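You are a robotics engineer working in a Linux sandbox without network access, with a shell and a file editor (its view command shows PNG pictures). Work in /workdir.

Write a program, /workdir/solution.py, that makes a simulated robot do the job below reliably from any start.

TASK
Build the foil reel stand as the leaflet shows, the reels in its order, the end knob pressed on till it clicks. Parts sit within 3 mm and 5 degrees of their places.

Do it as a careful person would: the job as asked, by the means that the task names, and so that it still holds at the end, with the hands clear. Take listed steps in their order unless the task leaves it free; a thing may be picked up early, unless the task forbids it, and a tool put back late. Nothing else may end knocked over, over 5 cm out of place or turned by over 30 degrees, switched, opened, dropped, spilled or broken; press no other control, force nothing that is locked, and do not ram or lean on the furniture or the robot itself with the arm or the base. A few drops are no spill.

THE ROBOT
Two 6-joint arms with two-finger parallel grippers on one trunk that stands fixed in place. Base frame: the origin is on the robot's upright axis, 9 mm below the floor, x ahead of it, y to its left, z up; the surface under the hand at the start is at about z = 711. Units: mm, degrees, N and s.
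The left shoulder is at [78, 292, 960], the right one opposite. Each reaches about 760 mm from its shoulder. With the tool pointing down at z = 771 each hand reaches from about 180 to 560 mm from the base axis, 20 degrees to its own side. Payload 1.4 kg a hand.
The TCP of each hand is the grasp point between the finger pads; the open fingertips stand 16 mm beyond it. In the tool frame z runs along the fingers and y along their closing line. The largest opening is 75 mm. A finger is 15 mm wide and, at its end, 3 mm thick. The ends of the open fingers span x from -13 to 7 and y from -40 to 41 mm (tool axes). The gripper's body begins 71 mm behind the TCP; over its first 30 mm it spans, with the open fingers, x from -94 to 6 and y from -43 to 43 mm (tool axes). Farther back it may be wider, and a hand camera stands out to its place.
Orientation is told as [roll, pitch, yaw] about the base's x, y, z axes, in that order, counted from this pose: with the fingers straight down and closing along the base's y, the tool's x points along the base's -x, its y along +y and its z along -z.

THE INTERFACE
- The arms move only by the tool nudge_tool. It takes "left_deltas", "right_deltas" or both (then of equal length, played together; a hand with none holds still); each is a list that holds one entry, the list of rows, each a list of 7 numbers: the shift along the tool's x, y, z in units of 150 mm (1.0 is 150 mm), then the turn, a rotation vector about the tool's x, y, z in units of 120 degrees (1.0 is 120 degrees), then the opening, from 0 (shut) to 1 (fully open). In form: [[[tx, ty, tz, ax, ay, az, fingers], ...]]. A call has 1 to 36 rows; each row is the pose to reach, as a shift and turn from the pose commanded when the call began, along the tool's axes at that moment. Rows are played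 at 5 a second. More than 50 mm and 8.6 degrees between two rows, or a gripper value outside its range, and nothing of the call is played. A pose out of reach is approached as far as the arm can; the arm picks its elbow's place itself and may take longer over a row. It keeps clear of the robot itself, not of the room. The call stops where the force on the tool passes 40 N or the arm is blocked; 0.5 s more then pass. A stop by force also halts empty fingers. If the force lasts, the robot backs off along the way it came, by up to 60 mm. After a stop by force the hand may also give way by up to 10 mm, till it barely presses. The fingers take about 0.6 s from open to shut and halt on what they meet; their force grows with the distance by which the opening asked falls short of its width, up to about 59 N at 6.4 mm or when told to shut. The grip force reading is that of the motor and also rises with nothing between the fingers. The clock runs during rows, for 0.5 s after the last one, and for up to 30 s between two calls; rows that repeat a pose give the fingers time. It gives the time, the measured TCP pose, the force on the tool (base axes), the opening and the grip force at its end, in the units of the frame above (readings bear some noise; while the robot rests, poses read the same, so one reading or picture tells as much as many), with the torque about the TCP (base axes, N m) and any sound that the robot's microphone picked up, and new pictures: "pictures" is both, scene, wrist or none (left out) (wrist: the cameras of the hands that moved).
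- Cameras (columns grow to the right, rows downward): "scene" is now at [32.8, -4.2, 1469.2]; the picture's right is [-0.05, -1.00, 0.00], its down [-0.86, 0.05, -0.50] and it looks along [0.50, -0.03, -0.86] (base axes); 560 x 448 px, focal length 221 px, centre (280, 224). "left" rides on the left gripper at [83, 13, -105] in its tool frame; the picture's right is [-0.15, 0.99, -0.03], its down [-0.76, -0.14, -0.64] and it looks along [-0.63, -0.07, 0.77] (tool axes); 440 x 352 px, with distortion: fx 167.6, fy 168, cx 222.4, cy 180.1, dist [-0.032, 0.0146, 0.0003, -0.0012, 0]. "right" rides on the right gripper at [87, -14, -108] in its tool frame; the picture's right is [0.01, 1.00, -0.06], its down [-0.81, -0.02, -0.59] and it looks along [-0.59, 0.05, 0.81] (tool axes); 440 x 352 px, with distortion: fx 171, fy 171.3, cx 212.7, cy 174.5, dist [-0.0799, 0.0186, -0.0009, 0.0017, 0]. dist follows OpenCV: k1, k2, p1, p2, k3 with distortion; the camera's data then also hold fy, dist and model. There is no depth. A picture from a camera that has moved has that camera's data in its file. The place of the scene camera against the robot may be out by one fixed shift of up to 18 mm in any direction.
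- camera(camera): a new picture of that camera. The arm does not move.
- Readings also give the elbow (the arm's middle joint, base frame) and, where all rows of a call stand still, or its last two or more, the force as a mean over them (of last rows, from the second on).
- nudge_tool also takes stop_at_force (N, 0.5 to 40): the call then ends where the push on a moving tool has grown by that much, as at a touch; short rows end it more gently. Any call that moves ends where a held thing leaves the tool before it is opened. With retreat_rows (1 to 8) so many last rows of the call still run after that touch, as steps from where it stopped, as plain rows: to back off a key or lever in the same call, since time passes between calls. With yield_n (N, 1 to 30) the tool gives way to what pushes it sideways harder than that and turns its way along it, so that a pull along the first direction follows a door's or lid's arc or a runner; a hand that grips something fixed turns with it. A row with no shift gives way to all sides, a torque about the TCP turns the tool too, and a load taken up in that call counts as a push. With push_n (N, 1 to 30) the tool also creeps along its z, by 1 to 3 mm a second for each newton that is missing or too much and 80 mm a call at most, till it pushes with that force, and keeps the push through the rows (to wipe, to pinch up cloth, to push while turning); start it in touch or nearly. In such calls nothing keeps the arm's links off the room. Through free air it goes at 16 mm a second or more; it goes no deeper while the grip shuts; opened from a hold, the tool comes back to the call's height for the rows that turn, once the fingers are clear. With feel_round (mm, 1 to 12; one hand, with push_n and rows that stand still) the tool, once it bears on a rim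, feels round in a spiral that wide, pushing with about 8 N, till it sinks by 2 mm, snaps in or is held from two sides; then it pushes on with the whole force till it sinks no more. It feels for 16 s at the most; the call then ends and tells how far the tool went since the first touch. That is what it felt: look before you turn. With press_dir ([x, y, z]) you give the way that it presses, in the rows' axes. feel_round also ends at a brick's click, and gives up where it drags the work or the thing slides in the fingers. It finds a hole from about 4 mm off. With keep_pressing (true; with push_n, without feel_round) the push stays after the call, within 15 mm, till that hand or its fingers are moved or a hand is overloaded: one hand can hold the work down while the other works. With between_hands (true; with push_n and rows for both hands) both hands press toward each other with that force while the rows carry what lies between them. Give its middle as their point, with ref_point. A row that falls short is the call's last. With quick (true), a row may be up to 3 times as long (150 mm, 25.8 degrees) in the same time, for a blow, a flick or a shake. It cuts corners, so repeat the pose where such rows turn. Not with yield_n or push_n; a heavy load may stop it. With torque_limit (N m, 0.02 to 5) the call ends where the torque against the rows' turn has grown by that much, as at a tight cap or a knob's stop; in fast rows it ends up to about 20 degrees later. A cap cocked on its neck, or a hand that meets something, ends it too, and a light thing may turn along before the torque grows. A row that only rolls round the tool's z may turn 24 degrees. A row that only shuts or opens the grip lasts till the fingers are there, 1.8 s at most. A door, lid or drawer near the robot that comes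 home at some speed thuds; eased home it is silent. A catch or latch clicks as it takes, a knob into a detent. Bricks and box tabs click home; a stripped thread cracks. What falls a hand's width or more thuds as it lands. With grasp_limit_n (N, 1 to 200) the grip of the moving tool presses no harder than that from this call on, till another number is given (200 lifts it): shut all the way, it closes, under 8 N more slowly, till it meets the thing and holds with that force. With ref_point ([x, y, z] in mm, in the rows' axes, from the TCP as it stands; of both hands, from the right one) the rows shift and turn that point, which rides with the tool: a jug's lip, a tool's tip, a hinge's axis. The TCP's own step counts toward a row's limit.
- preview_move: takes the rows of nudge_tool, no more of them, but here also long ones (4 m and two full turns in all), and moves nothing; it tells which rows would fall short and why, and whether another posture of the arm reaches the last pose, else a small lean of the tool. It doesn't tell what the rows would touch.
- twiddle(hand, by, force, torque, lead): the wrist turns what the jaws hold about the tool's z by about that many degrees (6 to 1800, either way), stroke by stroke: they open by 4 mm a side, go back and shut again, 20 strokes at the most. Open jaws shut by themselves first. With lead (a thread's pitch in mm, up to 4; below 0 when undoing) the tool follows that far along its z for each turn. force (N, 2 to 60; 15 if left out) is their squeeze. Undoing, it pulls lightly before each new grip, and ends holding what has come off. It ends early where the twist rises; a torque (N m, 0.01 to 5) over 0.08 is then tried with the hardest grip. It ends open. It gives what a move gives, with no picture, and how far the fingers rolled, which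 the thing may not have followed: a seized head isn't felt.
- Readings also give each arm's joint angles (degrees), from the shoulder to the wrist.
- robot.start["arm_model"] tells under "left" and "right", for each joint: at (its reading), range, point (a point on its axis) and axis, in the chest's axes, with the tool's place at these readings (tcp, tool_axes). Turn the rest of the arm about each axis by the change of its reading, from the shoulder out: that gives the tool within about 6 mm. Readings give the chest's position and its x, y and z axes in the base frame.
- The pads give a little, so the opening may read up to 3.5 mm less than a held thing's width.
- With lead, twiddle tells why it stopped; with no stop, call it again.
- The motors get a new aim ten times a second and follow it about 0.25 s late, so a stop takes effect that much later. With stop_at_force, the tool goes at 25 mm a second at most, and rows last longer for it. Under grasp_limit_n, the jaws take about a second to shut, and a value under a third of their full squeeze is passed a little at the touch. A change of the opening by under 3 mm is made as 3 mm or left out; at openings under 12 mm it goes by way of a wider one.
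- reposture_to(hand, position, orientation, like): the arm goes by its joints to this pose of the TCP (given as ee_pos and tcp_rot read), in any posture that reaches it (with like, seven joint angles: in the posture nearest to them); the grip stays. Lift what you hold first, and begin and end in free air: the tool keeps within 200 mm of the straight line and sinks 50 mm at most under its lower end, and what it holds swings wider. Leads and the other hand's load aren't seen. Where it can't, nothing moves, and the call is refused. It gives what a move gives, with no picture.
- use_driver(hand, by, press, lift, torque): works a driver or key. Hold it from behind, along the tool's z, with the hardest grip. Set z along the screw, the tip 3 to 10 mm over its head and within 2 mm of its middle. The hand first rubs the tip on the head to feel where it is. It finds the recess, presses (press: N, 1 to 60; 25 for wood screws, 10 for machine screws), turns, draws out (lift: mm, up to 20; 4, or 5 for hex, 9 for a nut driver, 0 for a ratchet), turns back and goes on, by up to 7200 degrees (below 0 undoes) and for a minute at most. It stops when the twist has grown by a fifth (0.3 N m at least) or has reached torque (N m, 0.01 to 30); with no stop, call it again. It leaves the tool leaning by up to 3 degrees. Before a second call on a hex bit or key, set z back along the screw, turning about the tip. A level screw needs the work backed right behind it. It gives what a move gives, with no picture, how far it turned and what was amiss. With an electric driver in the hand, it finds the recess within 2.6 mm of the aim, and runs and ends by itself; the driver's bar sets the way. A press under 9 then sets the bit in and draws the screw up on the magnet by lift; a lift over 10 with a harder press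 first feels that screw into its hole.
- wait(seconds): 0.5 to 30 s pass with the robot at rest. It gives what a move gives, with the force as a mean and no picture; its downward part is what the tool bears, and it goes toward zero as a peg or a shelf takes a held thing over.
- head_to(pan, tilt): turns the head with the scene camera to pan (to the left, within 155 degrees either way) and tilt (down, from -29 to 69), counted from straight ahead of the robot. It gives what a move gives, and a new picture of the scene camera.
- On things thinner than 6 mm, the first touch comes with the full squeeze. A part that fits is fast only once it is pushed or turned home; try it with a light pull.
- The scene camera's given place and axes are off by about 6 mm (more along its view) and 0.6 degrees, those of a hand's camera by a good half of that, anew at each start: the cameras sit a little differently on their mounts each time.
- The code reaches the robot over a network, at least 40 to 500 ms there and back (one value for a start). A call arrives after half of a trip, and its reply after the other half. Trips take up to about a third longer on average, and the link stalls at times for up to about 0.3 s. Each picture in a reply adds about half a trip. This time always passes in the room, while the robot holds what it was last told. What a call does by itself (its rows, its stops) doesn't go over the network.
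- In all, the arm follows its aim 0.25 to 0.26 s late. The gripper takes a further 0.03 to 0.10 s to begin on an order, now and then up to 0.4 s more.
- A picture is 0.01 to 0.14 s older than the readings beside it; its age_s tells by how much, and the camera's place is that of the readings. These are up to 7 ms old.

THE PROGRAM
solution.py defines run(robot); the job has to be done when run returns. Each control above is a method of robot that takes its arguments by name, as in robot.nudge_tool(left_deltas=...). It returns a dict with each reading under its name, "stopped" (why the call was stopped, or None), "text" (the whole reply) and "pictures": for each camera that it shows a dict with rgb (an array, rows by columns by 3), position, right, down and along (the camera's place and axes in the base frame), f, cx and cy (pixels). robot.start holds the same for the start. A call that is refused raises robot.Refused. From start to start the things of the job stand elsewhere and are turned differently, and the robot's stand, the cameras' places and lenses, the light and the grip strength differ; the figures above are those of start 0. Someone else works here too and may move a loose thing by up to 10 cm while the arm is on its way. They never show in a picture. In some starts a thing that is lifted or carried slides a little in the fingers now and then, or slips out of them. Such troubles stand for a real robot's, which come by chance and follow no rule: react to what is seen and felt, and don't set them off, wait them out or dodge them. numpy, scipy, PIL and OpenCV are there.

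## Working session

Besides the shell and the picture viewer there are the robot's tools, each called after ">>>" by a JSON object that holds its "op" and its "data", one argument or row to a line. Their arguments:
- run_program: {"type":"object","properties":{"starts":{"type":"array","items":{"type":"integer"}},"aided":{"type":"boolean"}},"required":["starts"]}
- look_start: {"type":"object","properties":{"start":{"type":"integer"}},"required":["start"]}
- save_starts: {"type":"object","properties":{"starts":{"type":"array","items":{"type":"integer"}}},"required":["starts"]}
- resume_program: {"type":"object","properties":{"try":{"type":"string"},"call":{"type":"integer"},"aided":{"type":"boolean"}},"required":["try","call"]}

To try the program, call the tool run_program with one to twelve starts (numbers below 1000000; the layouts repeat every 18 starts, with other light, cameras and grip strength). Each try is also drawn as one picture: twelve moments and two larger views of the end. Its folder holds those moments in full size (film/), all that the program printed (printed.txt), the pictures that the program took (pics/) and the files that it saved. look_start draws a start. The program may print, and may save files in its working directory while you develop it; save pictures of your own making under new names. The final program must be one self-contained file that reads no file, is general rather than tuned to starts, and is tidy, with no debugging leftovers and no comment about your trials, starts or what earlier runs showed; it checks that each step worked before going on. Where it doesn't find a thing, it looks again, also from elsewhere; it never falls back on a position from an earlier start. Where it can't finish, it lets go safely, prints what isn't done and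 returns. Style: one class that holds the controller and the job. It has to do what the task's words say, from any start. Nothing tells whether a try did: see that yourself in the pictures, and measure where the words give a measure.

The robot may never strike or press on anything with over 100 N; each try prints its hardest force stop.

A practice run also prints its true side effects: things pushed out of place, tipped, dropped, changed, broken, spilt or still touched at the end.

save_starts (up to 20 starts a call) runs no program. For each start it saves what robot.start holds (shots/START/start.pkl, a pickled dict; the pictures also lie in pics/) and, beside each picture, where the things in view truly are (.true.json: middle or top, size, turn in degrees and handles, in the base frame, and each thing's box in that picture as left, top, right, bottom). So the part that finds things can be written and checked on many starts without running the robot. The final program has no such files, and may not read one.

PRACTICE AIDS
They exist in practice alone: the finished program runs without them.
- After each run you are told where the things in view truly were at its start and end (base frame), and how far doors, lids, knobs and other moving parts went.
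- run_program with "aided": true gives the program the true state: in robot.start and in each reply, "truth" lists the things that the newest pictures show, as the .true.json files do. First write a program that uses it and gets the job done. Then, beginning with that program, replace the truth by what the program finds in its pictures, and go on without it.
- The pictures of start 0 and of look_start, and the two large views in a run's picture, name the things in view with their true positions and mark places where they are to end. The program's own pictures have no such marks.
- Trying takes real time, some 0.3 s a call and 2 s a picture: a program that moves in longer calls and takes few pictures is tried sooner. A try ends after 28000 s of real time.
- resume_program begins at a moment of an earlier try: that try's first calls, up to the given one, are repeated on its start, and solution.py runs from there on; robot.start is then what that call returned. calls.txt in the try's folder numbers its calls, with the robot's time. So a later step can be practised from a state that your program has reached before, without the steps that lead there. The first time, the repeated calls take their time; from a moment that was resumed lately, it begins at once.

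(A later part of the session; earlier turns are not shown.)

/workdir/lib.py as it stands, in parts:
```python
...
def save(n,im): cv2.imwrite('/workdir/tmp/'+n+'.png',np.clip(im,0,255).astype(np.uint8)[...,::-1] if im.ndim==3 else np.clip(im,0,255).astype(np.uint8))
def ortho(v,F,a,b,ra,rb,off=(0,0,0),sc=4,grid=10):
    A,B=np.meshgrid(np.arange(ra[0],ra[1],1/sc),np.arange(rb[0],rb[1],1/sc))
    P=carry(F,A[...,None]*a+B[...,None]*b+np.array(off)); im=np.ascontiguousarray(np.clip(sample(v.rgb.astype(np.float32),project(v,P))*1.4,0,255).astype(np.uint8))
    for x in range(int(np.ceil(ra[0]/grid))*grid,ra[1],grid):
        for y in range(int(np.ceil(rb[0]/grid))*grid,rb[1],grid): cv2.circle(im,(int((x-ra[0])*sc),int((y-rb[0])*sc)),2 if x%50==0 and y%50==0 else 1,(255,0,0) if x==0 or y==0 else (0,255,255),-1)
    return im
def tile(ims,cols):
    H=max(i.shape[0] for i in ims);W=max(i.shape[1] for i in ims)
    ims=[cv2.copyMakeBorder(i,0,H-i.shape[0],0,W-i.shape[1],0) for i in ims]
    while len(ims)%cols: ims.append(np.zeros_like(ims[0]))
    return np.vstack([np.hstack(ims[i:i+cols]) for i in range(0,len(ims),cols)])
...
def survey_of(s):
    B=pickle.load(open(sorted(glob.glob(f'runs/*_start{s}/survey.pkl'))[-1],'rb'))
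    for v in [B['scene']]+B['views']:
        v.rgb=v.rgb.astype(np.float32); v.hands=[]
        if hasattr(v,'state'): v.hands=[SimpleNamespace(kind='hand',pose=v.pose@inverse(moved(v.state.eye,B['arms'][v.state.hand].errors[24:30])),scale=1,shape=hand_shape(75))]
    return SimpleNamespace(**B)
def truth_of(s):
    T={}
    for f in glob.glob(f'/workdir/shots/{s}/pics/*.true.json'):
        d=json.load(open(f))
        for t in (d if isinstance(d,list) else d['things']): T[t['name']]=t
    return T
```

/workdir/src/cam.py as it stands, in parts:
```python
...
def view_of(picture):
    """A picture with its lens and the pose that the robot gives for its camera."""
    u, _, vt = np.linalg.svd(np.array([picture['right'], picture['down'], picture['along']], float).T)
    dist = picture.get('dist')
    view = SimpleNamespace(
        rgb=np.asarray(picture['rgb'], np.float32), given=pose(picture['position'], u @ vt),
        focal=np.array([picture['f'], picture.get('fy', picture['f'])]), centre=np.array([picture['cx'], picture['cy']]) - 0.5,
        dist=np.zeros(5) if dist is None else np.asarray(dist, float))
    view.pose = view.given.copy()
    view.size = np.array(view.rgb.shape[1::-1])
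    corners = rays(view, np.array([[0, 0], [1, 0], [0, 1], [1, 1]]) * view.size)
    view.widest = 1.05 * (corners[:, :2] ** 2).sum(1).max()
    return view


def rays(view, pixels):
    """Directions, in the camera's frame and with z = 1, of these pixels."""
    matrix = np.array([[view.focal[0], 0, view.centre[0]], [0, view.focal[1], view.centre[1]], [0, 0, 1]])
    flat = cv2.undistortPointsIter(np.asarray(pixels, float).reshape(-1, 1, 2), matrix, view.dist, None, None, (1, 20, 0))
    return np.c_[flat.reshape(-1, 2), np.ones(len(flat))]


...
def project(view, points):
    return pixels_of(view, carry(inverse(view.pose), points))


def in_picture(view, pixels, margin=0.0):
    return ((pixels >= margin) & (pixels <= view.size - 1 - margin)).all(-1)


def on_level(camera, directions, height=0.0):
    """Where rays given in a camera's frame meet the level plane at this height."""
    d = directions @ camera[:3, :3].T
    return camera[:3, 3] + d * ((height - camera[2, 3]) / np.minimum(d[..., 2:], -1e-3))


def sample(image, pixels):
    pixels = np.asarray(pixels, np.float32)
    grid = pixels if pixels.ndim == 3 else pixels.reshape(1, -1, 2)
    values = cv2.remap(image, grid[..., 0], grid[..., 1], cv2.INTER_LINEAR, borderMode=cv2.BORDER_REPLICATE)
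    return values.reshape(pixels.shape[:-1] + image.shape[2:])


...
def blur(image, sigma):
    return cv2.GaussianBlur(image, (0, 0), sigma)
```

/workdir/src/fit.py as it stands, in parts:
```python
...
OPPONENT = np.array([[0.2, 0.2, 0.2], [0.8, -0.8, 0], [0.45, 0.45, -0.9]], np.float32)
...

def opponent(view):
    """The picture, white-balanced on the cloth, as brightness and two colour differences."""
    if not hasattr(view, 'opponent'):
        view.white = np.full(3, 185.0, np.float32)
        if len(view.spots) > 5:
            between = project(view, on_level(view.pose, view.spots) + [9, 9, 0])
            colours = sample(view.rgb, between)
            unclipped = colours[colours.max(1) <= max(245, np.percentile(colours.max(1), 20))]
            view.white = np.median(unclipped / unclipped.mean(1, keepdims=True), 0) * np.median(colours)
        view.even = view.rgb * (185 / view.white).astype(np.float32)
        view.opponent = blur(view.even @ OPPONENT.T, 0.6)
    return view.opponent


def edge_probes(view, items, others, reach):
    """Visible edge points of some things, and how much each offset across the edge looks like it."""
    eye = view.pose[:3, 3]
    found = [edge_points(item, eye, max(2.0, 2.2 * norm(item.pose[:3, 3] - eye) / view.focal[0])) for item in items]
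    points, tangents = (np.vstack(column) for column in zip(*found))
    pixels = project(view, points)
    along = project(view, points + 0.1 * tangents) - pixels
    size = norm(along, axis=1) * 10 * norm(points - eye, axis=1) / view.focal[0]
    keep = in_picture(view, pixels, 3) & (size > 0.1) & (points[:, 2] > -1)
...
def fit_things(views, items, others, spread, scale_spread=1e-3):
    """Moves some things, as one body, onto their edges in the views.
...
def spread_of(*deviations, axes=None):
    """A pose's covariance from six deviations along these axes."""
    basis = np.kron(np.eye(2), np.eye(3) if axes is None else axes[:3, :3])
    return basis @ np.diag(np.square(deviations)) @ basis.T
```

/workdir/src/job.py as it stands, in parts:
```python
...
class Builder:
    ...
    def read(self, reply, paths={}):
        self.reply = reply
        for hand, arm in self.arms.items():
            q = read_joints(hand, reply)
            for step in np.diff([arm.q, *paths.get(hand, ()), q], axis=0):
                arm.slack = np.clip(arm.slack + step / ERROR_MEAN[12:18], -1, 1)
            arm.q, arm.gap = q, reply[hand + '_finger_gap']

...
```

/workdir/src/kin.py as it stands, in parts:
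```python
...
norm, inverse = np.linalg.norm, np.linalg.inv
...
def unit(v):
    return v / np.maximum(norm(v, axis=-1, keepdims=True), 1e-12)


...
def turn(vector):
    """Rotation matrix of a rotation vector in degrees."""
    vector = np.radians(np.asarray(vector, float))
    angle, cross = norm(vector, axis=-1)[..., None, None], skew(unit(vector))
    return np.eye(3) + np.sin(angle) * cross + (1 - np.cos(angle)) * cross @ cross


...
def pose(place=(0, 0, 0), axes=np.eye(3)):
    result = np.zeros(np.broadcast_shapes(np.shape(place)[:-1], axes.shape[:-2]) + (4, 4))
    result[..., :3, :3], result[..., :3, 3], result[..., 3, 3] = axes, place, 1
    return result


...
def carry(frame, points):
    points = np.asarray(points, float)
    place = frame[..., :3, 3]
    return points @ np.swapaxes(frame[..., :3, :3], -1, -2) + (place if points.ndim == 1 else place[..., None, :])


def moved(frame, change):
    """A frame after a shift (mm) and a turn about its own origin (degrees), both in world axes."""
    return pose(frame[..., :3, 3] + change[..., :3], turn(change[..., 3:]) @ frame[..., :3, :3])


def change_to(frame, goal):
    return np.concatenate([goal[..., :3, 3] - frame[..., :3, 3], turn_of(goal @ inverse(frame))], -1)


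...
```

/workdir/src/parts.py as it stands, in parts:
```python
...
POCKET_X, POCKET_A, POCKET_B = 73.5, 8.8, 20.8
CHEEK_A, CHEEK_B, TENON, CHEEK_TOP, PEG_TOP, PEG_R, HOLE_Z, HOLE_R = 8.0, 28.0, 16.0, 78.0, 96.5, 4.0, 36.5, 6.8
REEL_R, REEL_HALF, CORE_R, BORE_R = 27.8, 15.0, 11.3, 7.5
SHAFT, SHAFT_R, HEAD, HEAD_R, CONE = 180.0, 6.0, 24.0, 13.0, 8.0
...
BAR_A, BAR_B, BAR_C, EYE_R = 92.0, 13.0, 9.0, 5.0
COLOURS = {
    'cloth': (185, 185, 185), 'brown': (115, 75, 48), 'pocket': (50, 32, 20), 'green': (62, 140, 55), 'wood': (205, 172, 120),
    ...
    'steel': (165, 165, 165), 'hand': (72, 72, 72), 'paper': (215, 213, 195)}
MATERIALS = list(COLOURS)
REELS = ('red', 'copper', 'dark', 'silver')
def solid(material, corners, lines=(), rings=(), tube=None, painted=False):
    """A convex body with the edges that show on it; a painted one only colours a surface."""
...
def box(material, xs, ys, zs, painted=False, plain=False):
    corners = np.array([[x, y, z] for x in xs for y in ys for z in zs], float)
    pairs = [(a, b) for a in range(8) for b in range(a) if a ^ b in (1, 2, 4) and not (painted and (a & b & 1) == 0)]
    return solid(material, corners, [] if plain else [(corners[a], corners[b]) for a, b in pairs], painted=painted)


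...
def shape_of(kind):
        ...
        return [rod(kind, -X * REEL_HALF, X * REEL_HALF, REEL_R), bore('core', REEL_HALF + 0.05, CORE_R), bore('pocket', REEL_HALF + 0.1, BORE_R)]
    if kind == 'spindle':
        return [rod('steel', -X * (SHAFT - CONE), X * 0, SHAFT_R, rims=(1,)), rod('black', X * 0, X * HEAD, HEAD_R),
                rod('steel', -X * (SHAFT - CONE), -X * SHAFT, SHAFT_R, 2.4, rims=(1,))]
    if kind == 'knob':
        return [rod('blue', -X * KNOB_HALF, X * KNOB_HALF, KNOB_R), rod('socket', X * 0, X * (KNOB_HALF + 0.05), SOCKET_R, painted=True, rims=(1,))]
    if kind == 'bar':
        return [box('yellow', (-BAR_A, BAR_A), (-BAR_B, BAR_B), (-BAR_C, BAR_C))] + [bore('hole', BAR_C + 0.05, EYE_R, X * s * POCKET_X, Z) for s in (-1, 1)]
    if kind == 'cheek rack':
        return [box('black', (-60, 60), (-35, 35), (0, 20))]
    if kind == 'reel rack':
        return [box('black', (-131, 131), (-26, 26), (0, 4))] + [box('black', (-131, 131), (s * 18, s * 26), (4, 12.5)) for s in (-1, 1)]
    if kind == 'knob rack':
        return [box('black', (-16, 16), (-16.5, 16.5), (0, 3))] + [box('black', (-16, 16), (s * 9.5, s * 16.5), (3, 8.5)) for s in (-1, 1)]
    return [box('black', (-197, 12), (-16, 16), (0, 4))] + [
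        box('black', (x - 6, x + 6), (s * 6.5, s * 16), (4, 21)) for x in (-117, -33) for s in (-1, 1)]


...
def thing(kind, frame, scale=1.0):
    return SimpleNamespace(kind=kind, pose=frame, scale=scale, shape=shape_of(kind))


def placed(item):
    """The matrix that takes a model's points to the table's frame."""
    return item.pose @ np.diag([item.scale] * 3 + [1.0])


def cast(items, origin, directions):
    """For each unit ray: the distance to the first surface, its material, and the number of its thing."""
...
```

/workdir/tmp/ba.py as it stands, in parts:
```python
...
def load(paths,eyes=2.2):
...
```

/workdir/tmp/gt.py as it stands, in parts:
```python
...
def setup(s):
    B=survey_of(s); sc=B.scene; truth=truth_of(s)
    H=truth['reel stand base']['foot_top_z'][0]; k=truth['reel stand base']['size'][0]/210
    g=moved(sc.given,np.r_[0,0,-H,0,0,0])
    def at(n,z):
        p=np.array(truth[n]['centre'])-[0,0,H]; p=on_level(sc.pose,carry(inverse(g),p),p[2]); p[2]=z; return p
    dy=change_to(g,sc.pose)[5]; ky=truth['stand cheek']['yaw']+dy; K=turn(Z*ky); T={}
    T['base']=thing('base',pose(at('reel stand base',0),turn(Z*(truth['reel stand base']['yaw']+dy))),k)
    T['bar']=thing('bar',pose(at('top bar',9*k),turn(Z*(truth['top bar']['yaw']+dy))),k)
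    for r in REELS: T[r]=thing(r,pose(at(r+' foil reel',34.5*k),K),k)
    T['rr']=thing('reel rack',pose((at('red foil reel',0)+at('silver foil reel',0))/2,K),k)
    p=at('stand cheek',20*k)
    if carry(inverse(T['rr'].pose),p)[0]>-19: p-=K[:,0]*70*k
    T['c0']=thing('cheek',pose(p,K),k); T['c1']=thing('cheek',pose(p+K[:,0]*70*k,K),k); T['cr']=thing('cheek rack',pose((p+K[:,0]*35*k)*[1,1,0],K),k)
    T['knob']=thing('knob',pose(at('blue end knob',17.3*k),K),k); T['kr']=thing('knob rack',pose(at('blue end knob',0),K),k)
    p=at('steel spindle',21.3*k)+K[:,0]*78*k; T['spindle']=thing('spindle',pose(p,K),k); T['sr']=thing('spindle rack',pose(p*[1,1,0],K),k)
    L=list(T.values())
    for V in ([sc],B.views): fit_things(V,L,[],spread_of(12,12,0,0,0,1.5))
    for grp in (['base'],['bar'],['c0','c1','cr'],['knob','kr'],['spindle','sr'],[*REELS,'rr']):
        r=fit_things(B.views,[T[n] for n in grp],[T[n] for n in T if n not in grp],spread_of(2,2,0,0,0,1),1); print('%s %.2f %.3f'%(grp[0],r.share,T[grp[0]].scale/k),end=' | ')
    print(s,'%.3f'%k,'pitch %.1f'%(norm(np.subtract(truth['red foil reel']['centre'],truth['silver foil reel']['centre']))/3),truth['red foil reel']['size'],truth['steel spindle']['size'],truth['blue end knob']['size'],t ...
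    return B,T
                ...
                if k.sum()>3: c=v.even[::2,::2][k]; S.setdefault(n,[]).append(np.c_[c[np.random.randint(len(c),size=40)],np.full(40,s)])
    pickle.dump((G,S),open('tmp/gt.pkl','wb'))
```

View /workdir/tmp/b.png

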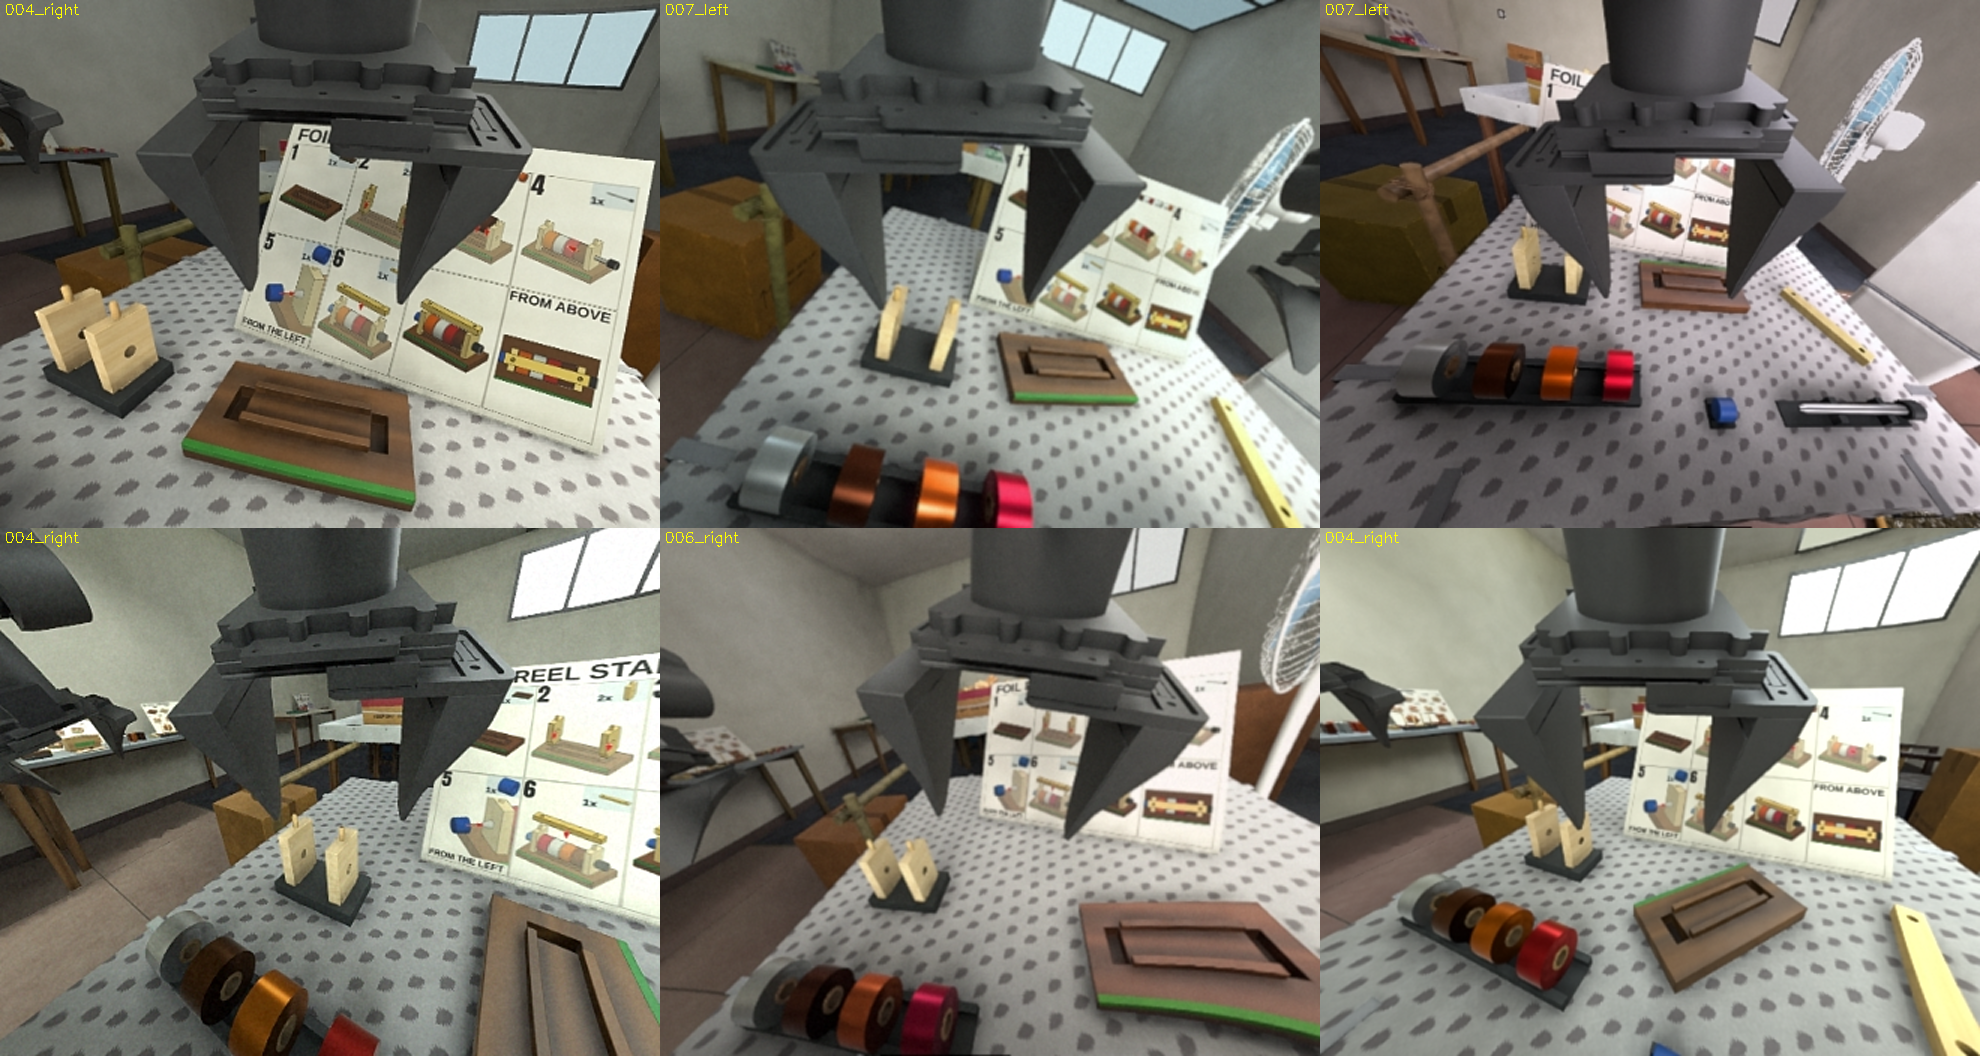

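```bash
cd /workdir && cat > tmp/t.py <<'EOF'
from lib import *
ims=[]
for s in (17,16,4,1):
    B=survey_of(s); sc=B.scene; t=truth_of(s)['leaflet']; H=t['foot_top_z'][0]; k=t['size'][0]/430
    g=moved(sc.given,np.r_[0,0,-H,0,0,0]); p=np.array(t['centre'])-[0,0,H]; p=on_level(sc.pose,carry(inverse(g),p),p[2])
    F=pose(p,turn(Z*(t['yaw']+change_to(g,sc.pose)[5]))@turn(X*55))@pose((0,-166*k,0))
    it=SimpleNamespace(kind='leaflet',pose=F,scale=k,shape=[box('paper',(-215,215),(0,332),(-2,0))])
    for i in range(2): r=fit_things([sc]+B.views,[it],[],spread_of(3,3,2,1,1,1),.5)
    print(s,r.share,it.pose[2],np.degrees(np.arccos(it.pose[2,2])),it.scale/k)
    for v in (sc,B.views[3]): v.rgb=v.rgb/1.4; ims.append(ortho(v,placed(it),X,-Y,(-225,225),(-340,10),sc=2,grid=50))
save('a',tile([ims[0],ims[1],ims[3],ims[4]],2))
EOF
./py tmp/t.py
```

```text
17 0.8919924451946728 [  0.     0.87   0.5  -15.36] 59.96699663655186 0.9986297211305952
16 0.8702230636166373 [ -0.     0.87   0.5  -14.7 ] 59.90348030550737 1.003386262384683
4 0.9240115938808682 [  0.     0.86   0.5  -14.66] 59.76236351100139 1.0018335441405744
1 0.8430121823627427 [-0.    0.87  0.5   5.24] 60.06302115012557 1.0048695893214947
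```

View /workdir/tmp/a.png

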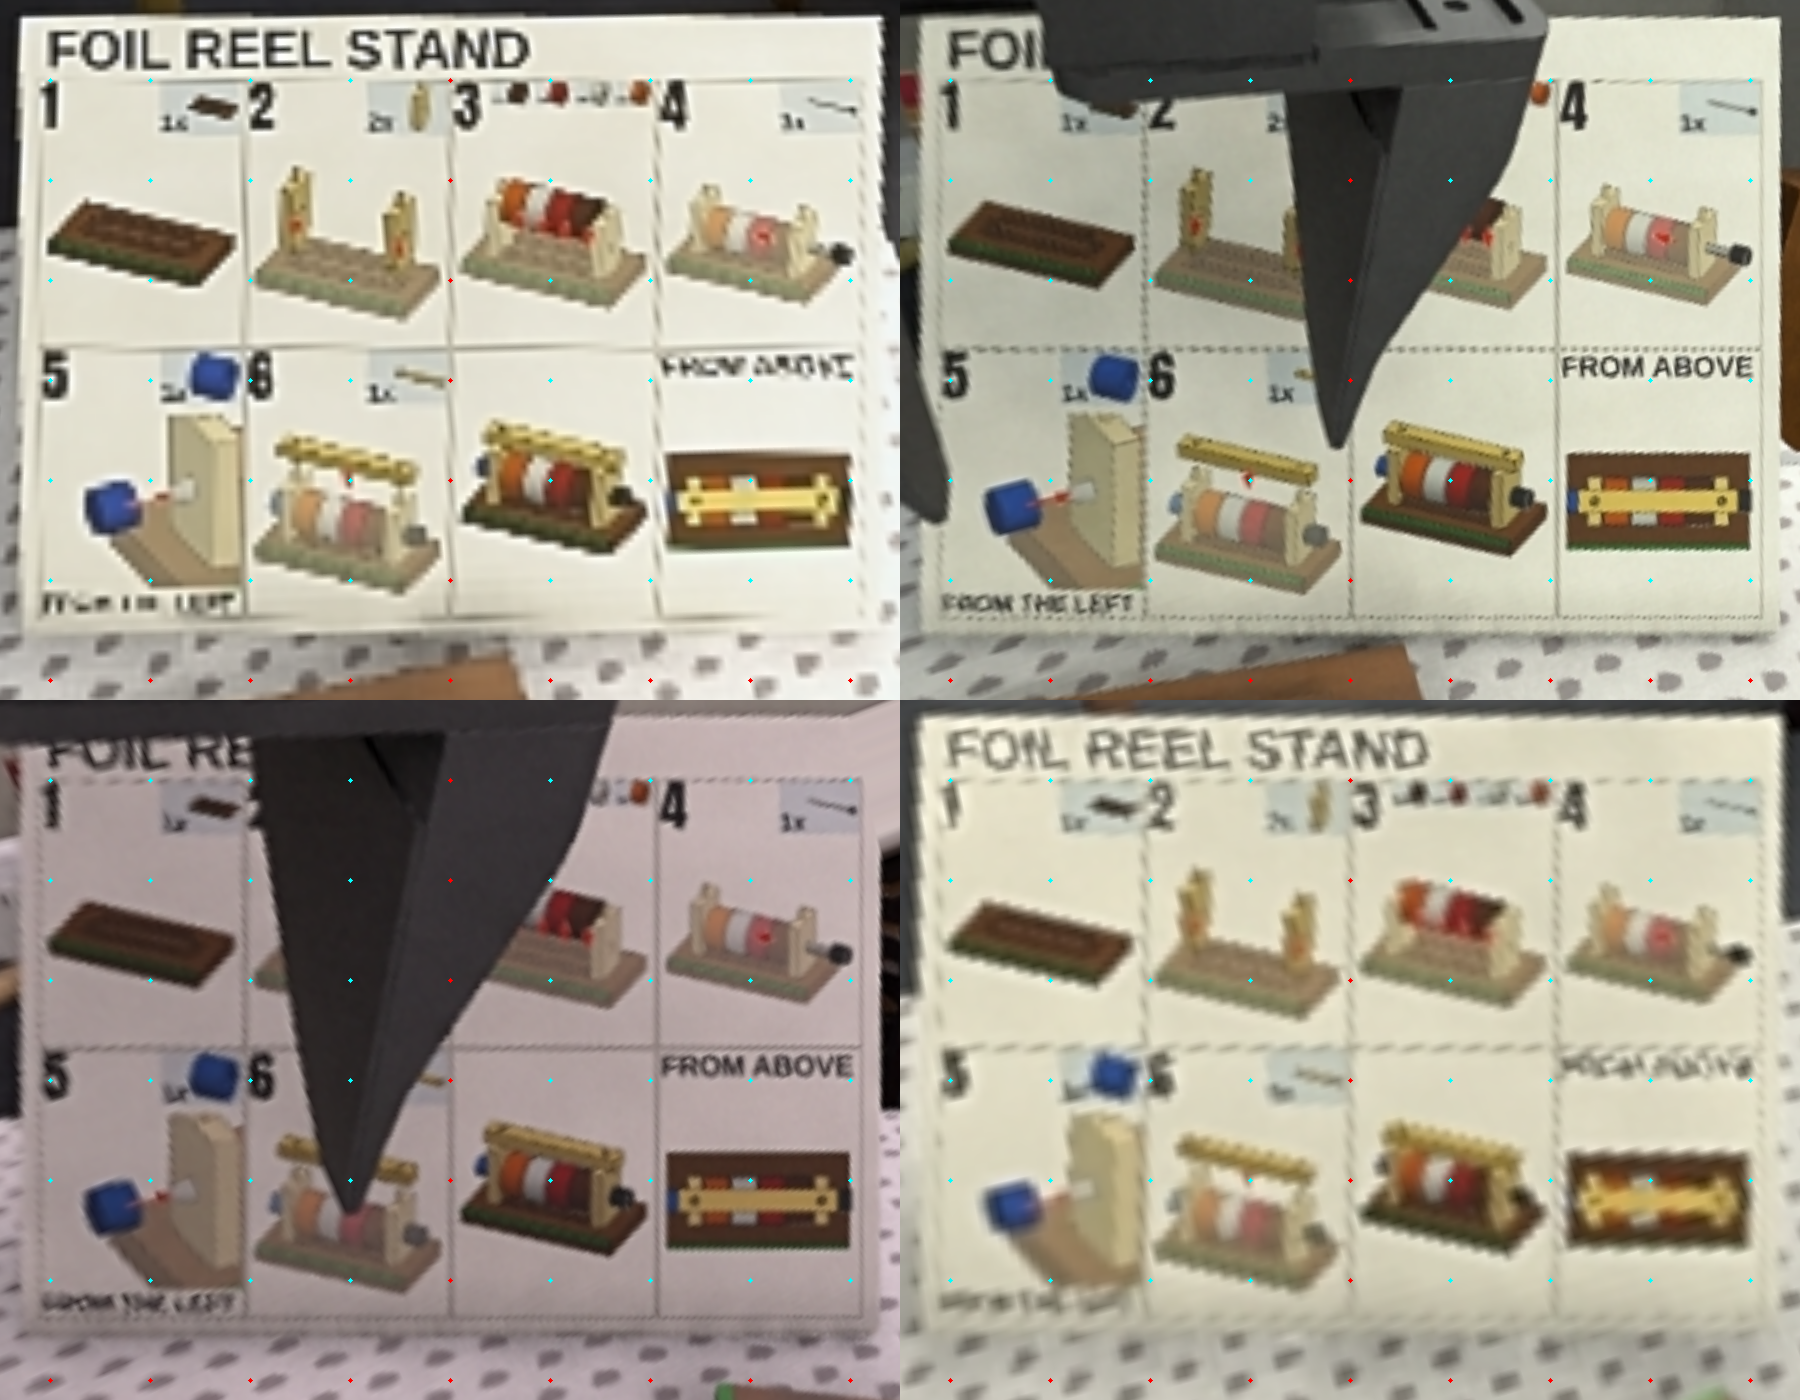

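```bash
cd /workdir && python3 - <<'EOF'
s=open('/workdir/src/parts.py').read()
a=s.index('COLOURS ='); b=s.index('MATERIALS =')
s=s[:a]+'''SHEET = pose((0, 0, 6), turn(X * 60))
COLOURS = {
    'cloth': (185, 185, 185), 'brown': (112, 82, 62), 'pocket': (42, 30, 20), 'green': (72, 136, 65), 'wood': (198, 176, 126),
    'hole': (80, 65, 42), 'yellow': (215, 196, 130), 'red': (110, 14, 28), 'copper': (130, 58, 18), 'dark': (54, 27, 15),
    'silver': (140, 141, 141), 'core': (130, 98, 66), 'blue': (50, 80, 144), 'socket': (18, 35, 70), 'black': (45, 46, 46),
    'steel': (161, 162, 162), 'hand': (65, 65, 66), 'paper': (222, 222, 205), 'ink': (72, 50, 36)}
'''+s[b:]
s=s.replace("    if kind == 'cheek rack'","""    if kind == 'leaflet':
        flat = [box('paper', (-215, 215), (0, 308), (-2, 0)), box('ink', (108, 200), (42, 90), (-1, 0.05), True)]
        return [solid(MATERIALS[body.material], carry(SHEET, body.corners), carry(SHEET, body.lines), painted=body.painted) for body in flat]
    if kind == 'cheek rack'""").replace('78.0, 96.5','78.0, 96.0').replace('27.8, 15.0','28.0, 15.0')
open('/workdir/src/parts.py','w').write(s)
EOF
cat > src/find.py <<'EOF'


# Finding things: the colours of all views are laid on level planes and matched with a thing's footprint.
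# A footprint lists patches: materials, height, middle, half size and weight.
LOG_OPPONENT = np.array([[0.333, 0.333, 0.333], [0.707, -0.707, 0], [0.408, 0.408, -0.816]], np.float32)
CELL = 3.0
GRID = np.stack(np.meshgrid(np.arange(100, 1060, CELL), np.arange(-760, 680, CELL), indexing='ij'), -1)
RACK_SLOTS = (-93, -31, 31, 93)


def stands_out(materials, height, half, middle=(0, 0), weight=1.0):
    return [(materials, height, middle, half, weight), (materials, height, middle, np.add(half, 20), -0.8 * weight)]


def printed(material, places, weight):
    return [(material, z, (x, y), (8, 4), weight) for x, y, z in carry(SHEET, np.c_[places, np.zeros(len(places))])]


FOOTPRINTS = {
    'base': stands_out('brown', 15, (98, 50)) + [('green', 17, (0, -51), (95, 4), 0.5)],
    'bar': stands_out('yellow', 9, (87, 11)),
    'knob': stands_out('blue', 17, (10, 10)),
    'cheek rack': stands_out('black', 12, (56, 32), weight=0.4) + [
        patch for x in (-34, 34) for z in (40, 85) for patch in stands_out('wood', z, (6, 24), (x, 0), 0.2)],
    'reel rack': stands_out('black', 5, (128, 24), weight=0.8) + [('red copper dark', 35, (x, 0), (12, 22), 0.2) for x in RACK_SLOTS],
    'spindle rack': stands_out('black', 3, (100, 15), (-90, 0), 1.2) + [('black', 22, (12, 0), (10, 10), 0.2), ('steel', 22, (-88, 0), (80, 4), 0.4)],
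    'leaflet': printed('blue', [(-169, 62), (-118, 128)], 0.2) + printed('ink', [(-154, 195), (30, 50), (154, 83), (154, 50)], 0.1) + printed(
        'paper', [(-160, 160), (154, 160), (50, 115), (154, 115), (50, 20), (154, 20)], 0.05)}


def likeness(view, material):
    """How well each pixel's colour suits a material, from 0 to 1."""
    if material not in view.likeness:
        wanted = LOG_OPPONENT @ np.log(np.array(COLOURS[material]) + 15.0)
        hue, tint = unit(wanted[1:]), norm(wanted[1:])
        scales = np.array([0.3 + 0.25 * tint, 0.04 + 0.27 * tint, 0.035 + 0.1 * tint])
        axes = np.array([[1, 0, 0], [0, hue[0], hue[1]], [0, -hue[1], hue[0]]]) / scales[:, None]
        apart = (((np.log(view.even + 15) @ LOG_OPPONENT.T - wanted) @ axes.T) ** 2).sum(2)
        view.likeness[material] = (1 / (1 + (apart / 7) ** 3)).astype(np.float32)
    return view.likeness[material]


def unhidden(view, items):
    """The pixels in which none of these things shows."""
    pixels = np.stack(np.meshgrid(np.arange(0, view.size[0], 4), np.arange(0, view.size[1], 4)), -1) + 1.5
    owner = cast(items, view.pose[:3, 3], unit(rays(view, pixels)) @ view.pose[:3, :3].T)[2].reshape(pixels.shape[:2])
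    return cv2.resize((owner < 0).astype(np.float32), None, fx=4, fy=4)


def search(views, footprint, known, allowed, count=1):
    """The best places on the table for a footprint, with their scores, leaving out what known things hide."""
    masks = [unhidden(view, known + view.hands) for view in views]
    levels = {}
    for materials, height in {patch[:2] for patch in footprint}:
        total, weights = 0, 0.5
        for view, mask in zip(views, masks):
            pixels = project(view, np.dstack([GRID, np.full(GRID.shape[:2], height)]))
            weight = sample(mask, pixels) * in_picture(view, pixels) * (1 if view.state else 3)
            total = total + weight * sample(np.max([likeness(view, name) for name in materials.split()], 0), pixels)
            weights = weights + weight
        levels[materials, height] = (total / weights).astype(np.float32)
    reach = CELL * (1 + max(norm(np.abs(middle) + half) for _, _, middle, half, _ in footprint) // CELL)
    around = np.stack(np.meshgrid(*[np.arange(-reach, reach + 1, CELL)] * 2, indexing='ij'), -1)
    yaws, scores = np.arange(0, 360, 5 if reach > 60 else 90), []
    for yaw in yaws:
        local, kernels = around @ turn(Z * yaw)[:2, :2], dict.fromkeys(levels, 0)
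        for materials, height, middle, half, weight in footprint:
            inside = np.clip((half - np.abs(local - middle)) / CELL + 0.5, 0, 1).prod(2)
            kernels[materials, height] += weight * inside / inside.sum()
        scores.append(allowed * sum(cv2.filter2D(levels[key], -1, kernel, borderType=cv2.BORDER_CONSTANT) for key, kernel in kernels.items()))
    scores, found = np.array(scores), []
    for _ in range(count):
        k, i, j = np.unravel_index(scores.argmax(), scores.shape)
        found.append((scores[k, i, j], pose(np.r_[GRID[i, j], 0], turn(Z * yaws[k]))))
        scores[np.cos(np.radians(yaws - yaws[k])) > 0.8, max(i - 8, 0):i + 9, max(j - 8, 0):j + 9] = 0
    return found


def table_depth(marks):
    """How far each cell of the grid lies inside the part of the table whose spots were seen."""
    inner = marks[[len(near) > 3 for near in cKDTree(marks).query_ball_point(marks, 36)]]
    sides = ConvexHull(inner).equations
    return -(GRID @ sides[:, :2].T + sides[:, 2]).max(2)


def read_order(views, leaflet, others):
    """The reels' order in the leaflet's third and seventh picture, and how clearly it beats the next."""
    inks = np.array([(0.76, 0.32, 0.1), (0.57, 0.1, 0.14), (0.25, 0.12, 0.07), (0.8, 0.8, 0.88)])[[1, 0, 2, 3]]
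    misfit = np.zeros((4, 4))
    for height in (215.0, 79.0):
        places = [(31.5 + 12.2 * k, height - 2.8 * k, 0.5) for k in range(4)] + [(80, height + 28, 0.5)]
        points = carry(placed(leaflet) @ SHEET, places)
        for view in views:
            eye, pixels = view.pose[:3, 3], project(view, points)
            pitch = norm(pixels[1] - pixels[0])
            free = cv2.erode(unhidden(view, others + view.hands), np.ones((9, 9)))
            if in_picture(view, pixels, 2).all() and (sample(free, pixels) > 0.9).all() and (eye - points[0]) @ leaflet.pose[:3, 1] < 0:
                colours = sample(blur(view.rgb, max(0.3, pitch / 8)), pixels)
                misfit += min(pitch / 8, 1) ** 2 * norm((colours[:4] / (colours[4] + 1))[:, None] - inks, axis=2)
    ranked = sorted((misfit[range(4), order].sum(), order) for order in permutations(range(4)))
    return [REELS[k] for k in ranked[0][1]], (ranked[1][0] - ranked[0][0]) / (ranked[0][0] + 0.3)
EOF
sed -i '1i from itertools import permutations, product' src/kin.py
python3 - <<'EOF'
s=open('/workdir/src/fit.py').read()
a=s.index('def opponent'); b=s.index('def edge_probes')
s=s[:a]+'''def balance(view):
    """Evens out a picture's brightness and colour cast by the cloth between its spots."""
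    colours = view.rgb[::8, ::8].reshape(-1, 3)
    colours = colours[colours.mean(1) >= np.percentile(colours.mean(1), 70)]
    if len(view.spots) > 5:
        colours = sample(view.rgb, project(view, on_level(view.pose, view.spots) + [9, 9, 0]))
    unclipped = colours[colours.max(1) <= max(245, np.percentile(colours.max(1), 20))] + 1
    white = np.median(unclipped / unclipped.mean(1, keepdims=True), 0) * (np.median(colours) + 1)
    view.even = view.rgb * (185 / white).astype(np.float32)
    view.opponent, view.likeness = blur(view.even @ OPPONENT.T, 0.6), {}


'''+s[b:].replace('opponent(view)','view.opponent')
open('/workdir/src/fit.py','w').write(s)
s=open('/workdir/src/cam.py').read().replace("np.asarray(dist, float))","np.asarray(dist, float), state=None, hands=[])")
open('/workdir/src/cam.py','w').write(s)
s=open('/workdir/lib.py').read().replace("v.hands=[]\n        if hasattr(v,'state')","v.hands=[]; balance(v); v.state=getattr(v,'state',None)\n        if v.state")
open('/workdir/lib.py','w').write(s)
EOF
cat > tmp/t.py <<'EOF'
from lib import *
G,_=pickle.load(open('tmp/gt.pkl','rb'))
for s in map(int,sys.argv[1:]):
    B=survey_of(s); V=[B.scene]+B.views; ok=table_depth(B.marks)>-40; t0=time.time(); out=[]
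    for kind,n in (('base','base'),('bar','bar'),('knob','knob'),('cheek rack','cr'),('reel rack','rr'),('spindle rack','sr')):
        F=search(V,FOOTPRINTS[kind],[],ok,3); d=change_to(F[0][1],G[s][n][1]); far=[f for f,p in F if norm(p[:2,3]-F[0][1][:2,3])>20]
        out.append('%s %.2f/%.2f %d,%d'%(n,F[0][0],far[0] if far else 0,norm(d[:2]),d[5]))
    F=search(V,FOOTPRINTS['leaflet'],[],1,2); it=thing('leaflet',F[0][1]); r=fit_things(V,[it],[],spread_of(8,8,0,0,0,3),3); o,m=read_order(V,it,[thing(*x) for x in G[s].values()])
    print(s,*out,'leaf %.2f/%.2f %.2f'%(F[0][0],F[1][0],r.share),''.join(x[0] for x in o),'%.1f %ds'%(m,time.time()-t0),sep='|')
EOF
./py tmp/t.py 0 1 2 3 4 5 6 7 8 > tmp/o1 & ./py tmp/t.py 9 10 11 12 13 14 15 16 17 >tmp/o2; wait; cat tmp/o1 tmp/o2
```

```text
0|base 0.63/0.61 5,2|bar 0.32/0.32 10,-177|knob 0.59/0.00 4,-100|cr 0.35/0.00 16,-176|rr 0.58/0.53 10,178|sr 0.81/0.80 3,-1|leaf 0.72/0.61 0.93|csrd|0.3 12s
1|base 0.65/0.61 2,-1|bar 0.33/0.30 6,1|knob 0.60/0.00 0,-99|cr 0.34/0.00 10,-179|rr 0.55/0.52 12,170|sr 0.75/0.75 505,-19|leaf 0.90/0.75 0.95|csrd|0.1 12s
2|base 0.56/0.51 5,1|bar 0.36/0.34 8,-1|knob 0.58/0.00 3,-76|cr 0.34/0.00 13,-176|rr 0.61/0.56 14,173|sr 0.82/0.81 3,-1|leaf 0.94/0.76 0.97|rscd|0.2 12s
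3|base 0.60/0.58 5,-2|bar 0.30/0.30 9,-179|knob 0.58/0.00 0,-76|cr 0.36/0.28 14,178|rr 0.59/0.57 325,-91|sr 0.88/0.85 3,-1|leaf 0.96/0.78 0.97|rscd|0.2 12s
4|base 0.60/0.58 3,2|bar 0.42/0.39 4,-178|knob 0.57/0.00 1,-100|cr 0.33/0.25 14,178|rr 0.57/0.54 14,173|sr 0.73/0.72 78,169|leaf 0.97/0.77 0.94|csrd|0.4 12s
5|base 0.61/0.55 1,2|bar 0.33/0.31 4,0|knob 0.60/0.00 1,-96|cr 0.37/0.00 16,178|rr 0.62/0.56 10,178|sr 0.87/0.86 0,0|leaf 0.93/0.75 0.94|csrd|0.2 12s
6|base 0.68/0.62 1,1|bar 0.32/0.29 6,-177|knob 0.61/0.00 0,-102|cr 0.37/0.00 14,-177|rr 0.68/0.62 9,177|sr 0.87/0.86 4,-2|leaf 0.81/0.72 0.89|rscd|0.3 12s
7|base 0.61/0.57 4,-2|bar 0.33/0.30 2,-1|knob 0.57/0.00 0,-74|cr 0.37/0.28 14,-179|rr 0.57/0.56 13,175|sr 0.85/0.83 1,0|leaf 0.93/0.72 0.94|csrd|0.1 12s
8|base 0.70/0.67 5,-2|bar 0.33/0.33 2,-4|knob 0.61/0.00 2,-93|cr 0.35/0.00 15,-178|rr 0.61/0.57 10,175|sr 0.82/0.79 173,-178|leaf 0.92/0.75 0.92|csrd|0.2 12s
9|base 0.69/0.66 9,1|bar 0.31/0.30 25,-179|knob 0.59/0.00 2,-83|cr 0.35/0.00 13,-178|rr 0.51/0.50 13,-179|sr 0.87/0.85 2,1|leaf 0.98/0.77 0.85|csrd|0.4 12s
10|base 0.60/0.54 0,-1|bar 0.34/0.31 0,-1|knob 0.57/0.00 3,-83|cr 0.36/0.00 11,-179|rr 0.65/0.61 10,176|sr 0.91/0.87 3,1|leaf 0.93/0.75 0.97|csrd|0.2 12s
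11|base 0.68/0.65 7,0|bar 0.31/0.29 8,-178|knob 0.59/0.00 1,-76|cr 0.36/0.28 16,178|rr 0.62/0.56 13,173|sr 0.91/0.88 2,-1|leaf 0.94/0.76 0.74|rscd|0.1 12s
12|base 0.60/0.58 3,0|bar 0.30/0.27 10,178|knob 0.58/0.00 1,-99|cr 0.35/0.27 12,-179|rr 0.57/0.54 8,179|sr 0.76/0.74 181,-179|leaf 0.90/0.72 0.94|rscd|0.1 12s
13|base 0.57/0.55 0,-2|bar 0.37/0.35 4,4|knob 0.60/0.00 0,-88|cr 0.37/0.00 17,-178|rr 0.67/0.60 10,177|sr 0.93/0.90 4,2|leaf 0.95/0.77 0.93|rscd|0.3 12s
14|base 0.65/0.61 2,-2|bar 0.29/0.27 6,-3|knob 0.59/0.00 2,-91|cr 0.34/0.00 11,179|rr 0.54/0.54 16,173|sr 0.80/0.79 169,179|leaf 0.99/0.77 0.94|rscd|0.3 12s
15|base 0.60/0.54 3,0|bar 0.32/0.30 2,176|knob 0.59/0.00 2,-104|cr 0.35/0.00 13,-179|rr 0.64/0.58 8,-179|sr 0.82/0.79 2,0|leaf 0.84/0.65 0.96|csrd|0.2 12s
16|base 0.67/0.64 8,0|bar 0.39/0.37 3,0|knob 0.60/0.00 2,-99|cr 0.37/0.00 15,-178|rr 0.63/0.58 9,175|sr 0.76/0.75 2,1|leaf 0.98/0.77 0.91|csrd|0.3 12s
17|base 0.69/0.63 2,-1|bar 0.32/0.30 3,177|knob 0.58/0.00 0,-91|cr 0.35/0.00 8,179|rr 0.54/0.53 344,-93|sr 0.80/0.80 167,178|leaf 0.96/0.71 0.92|csrd|0.4 12s
```

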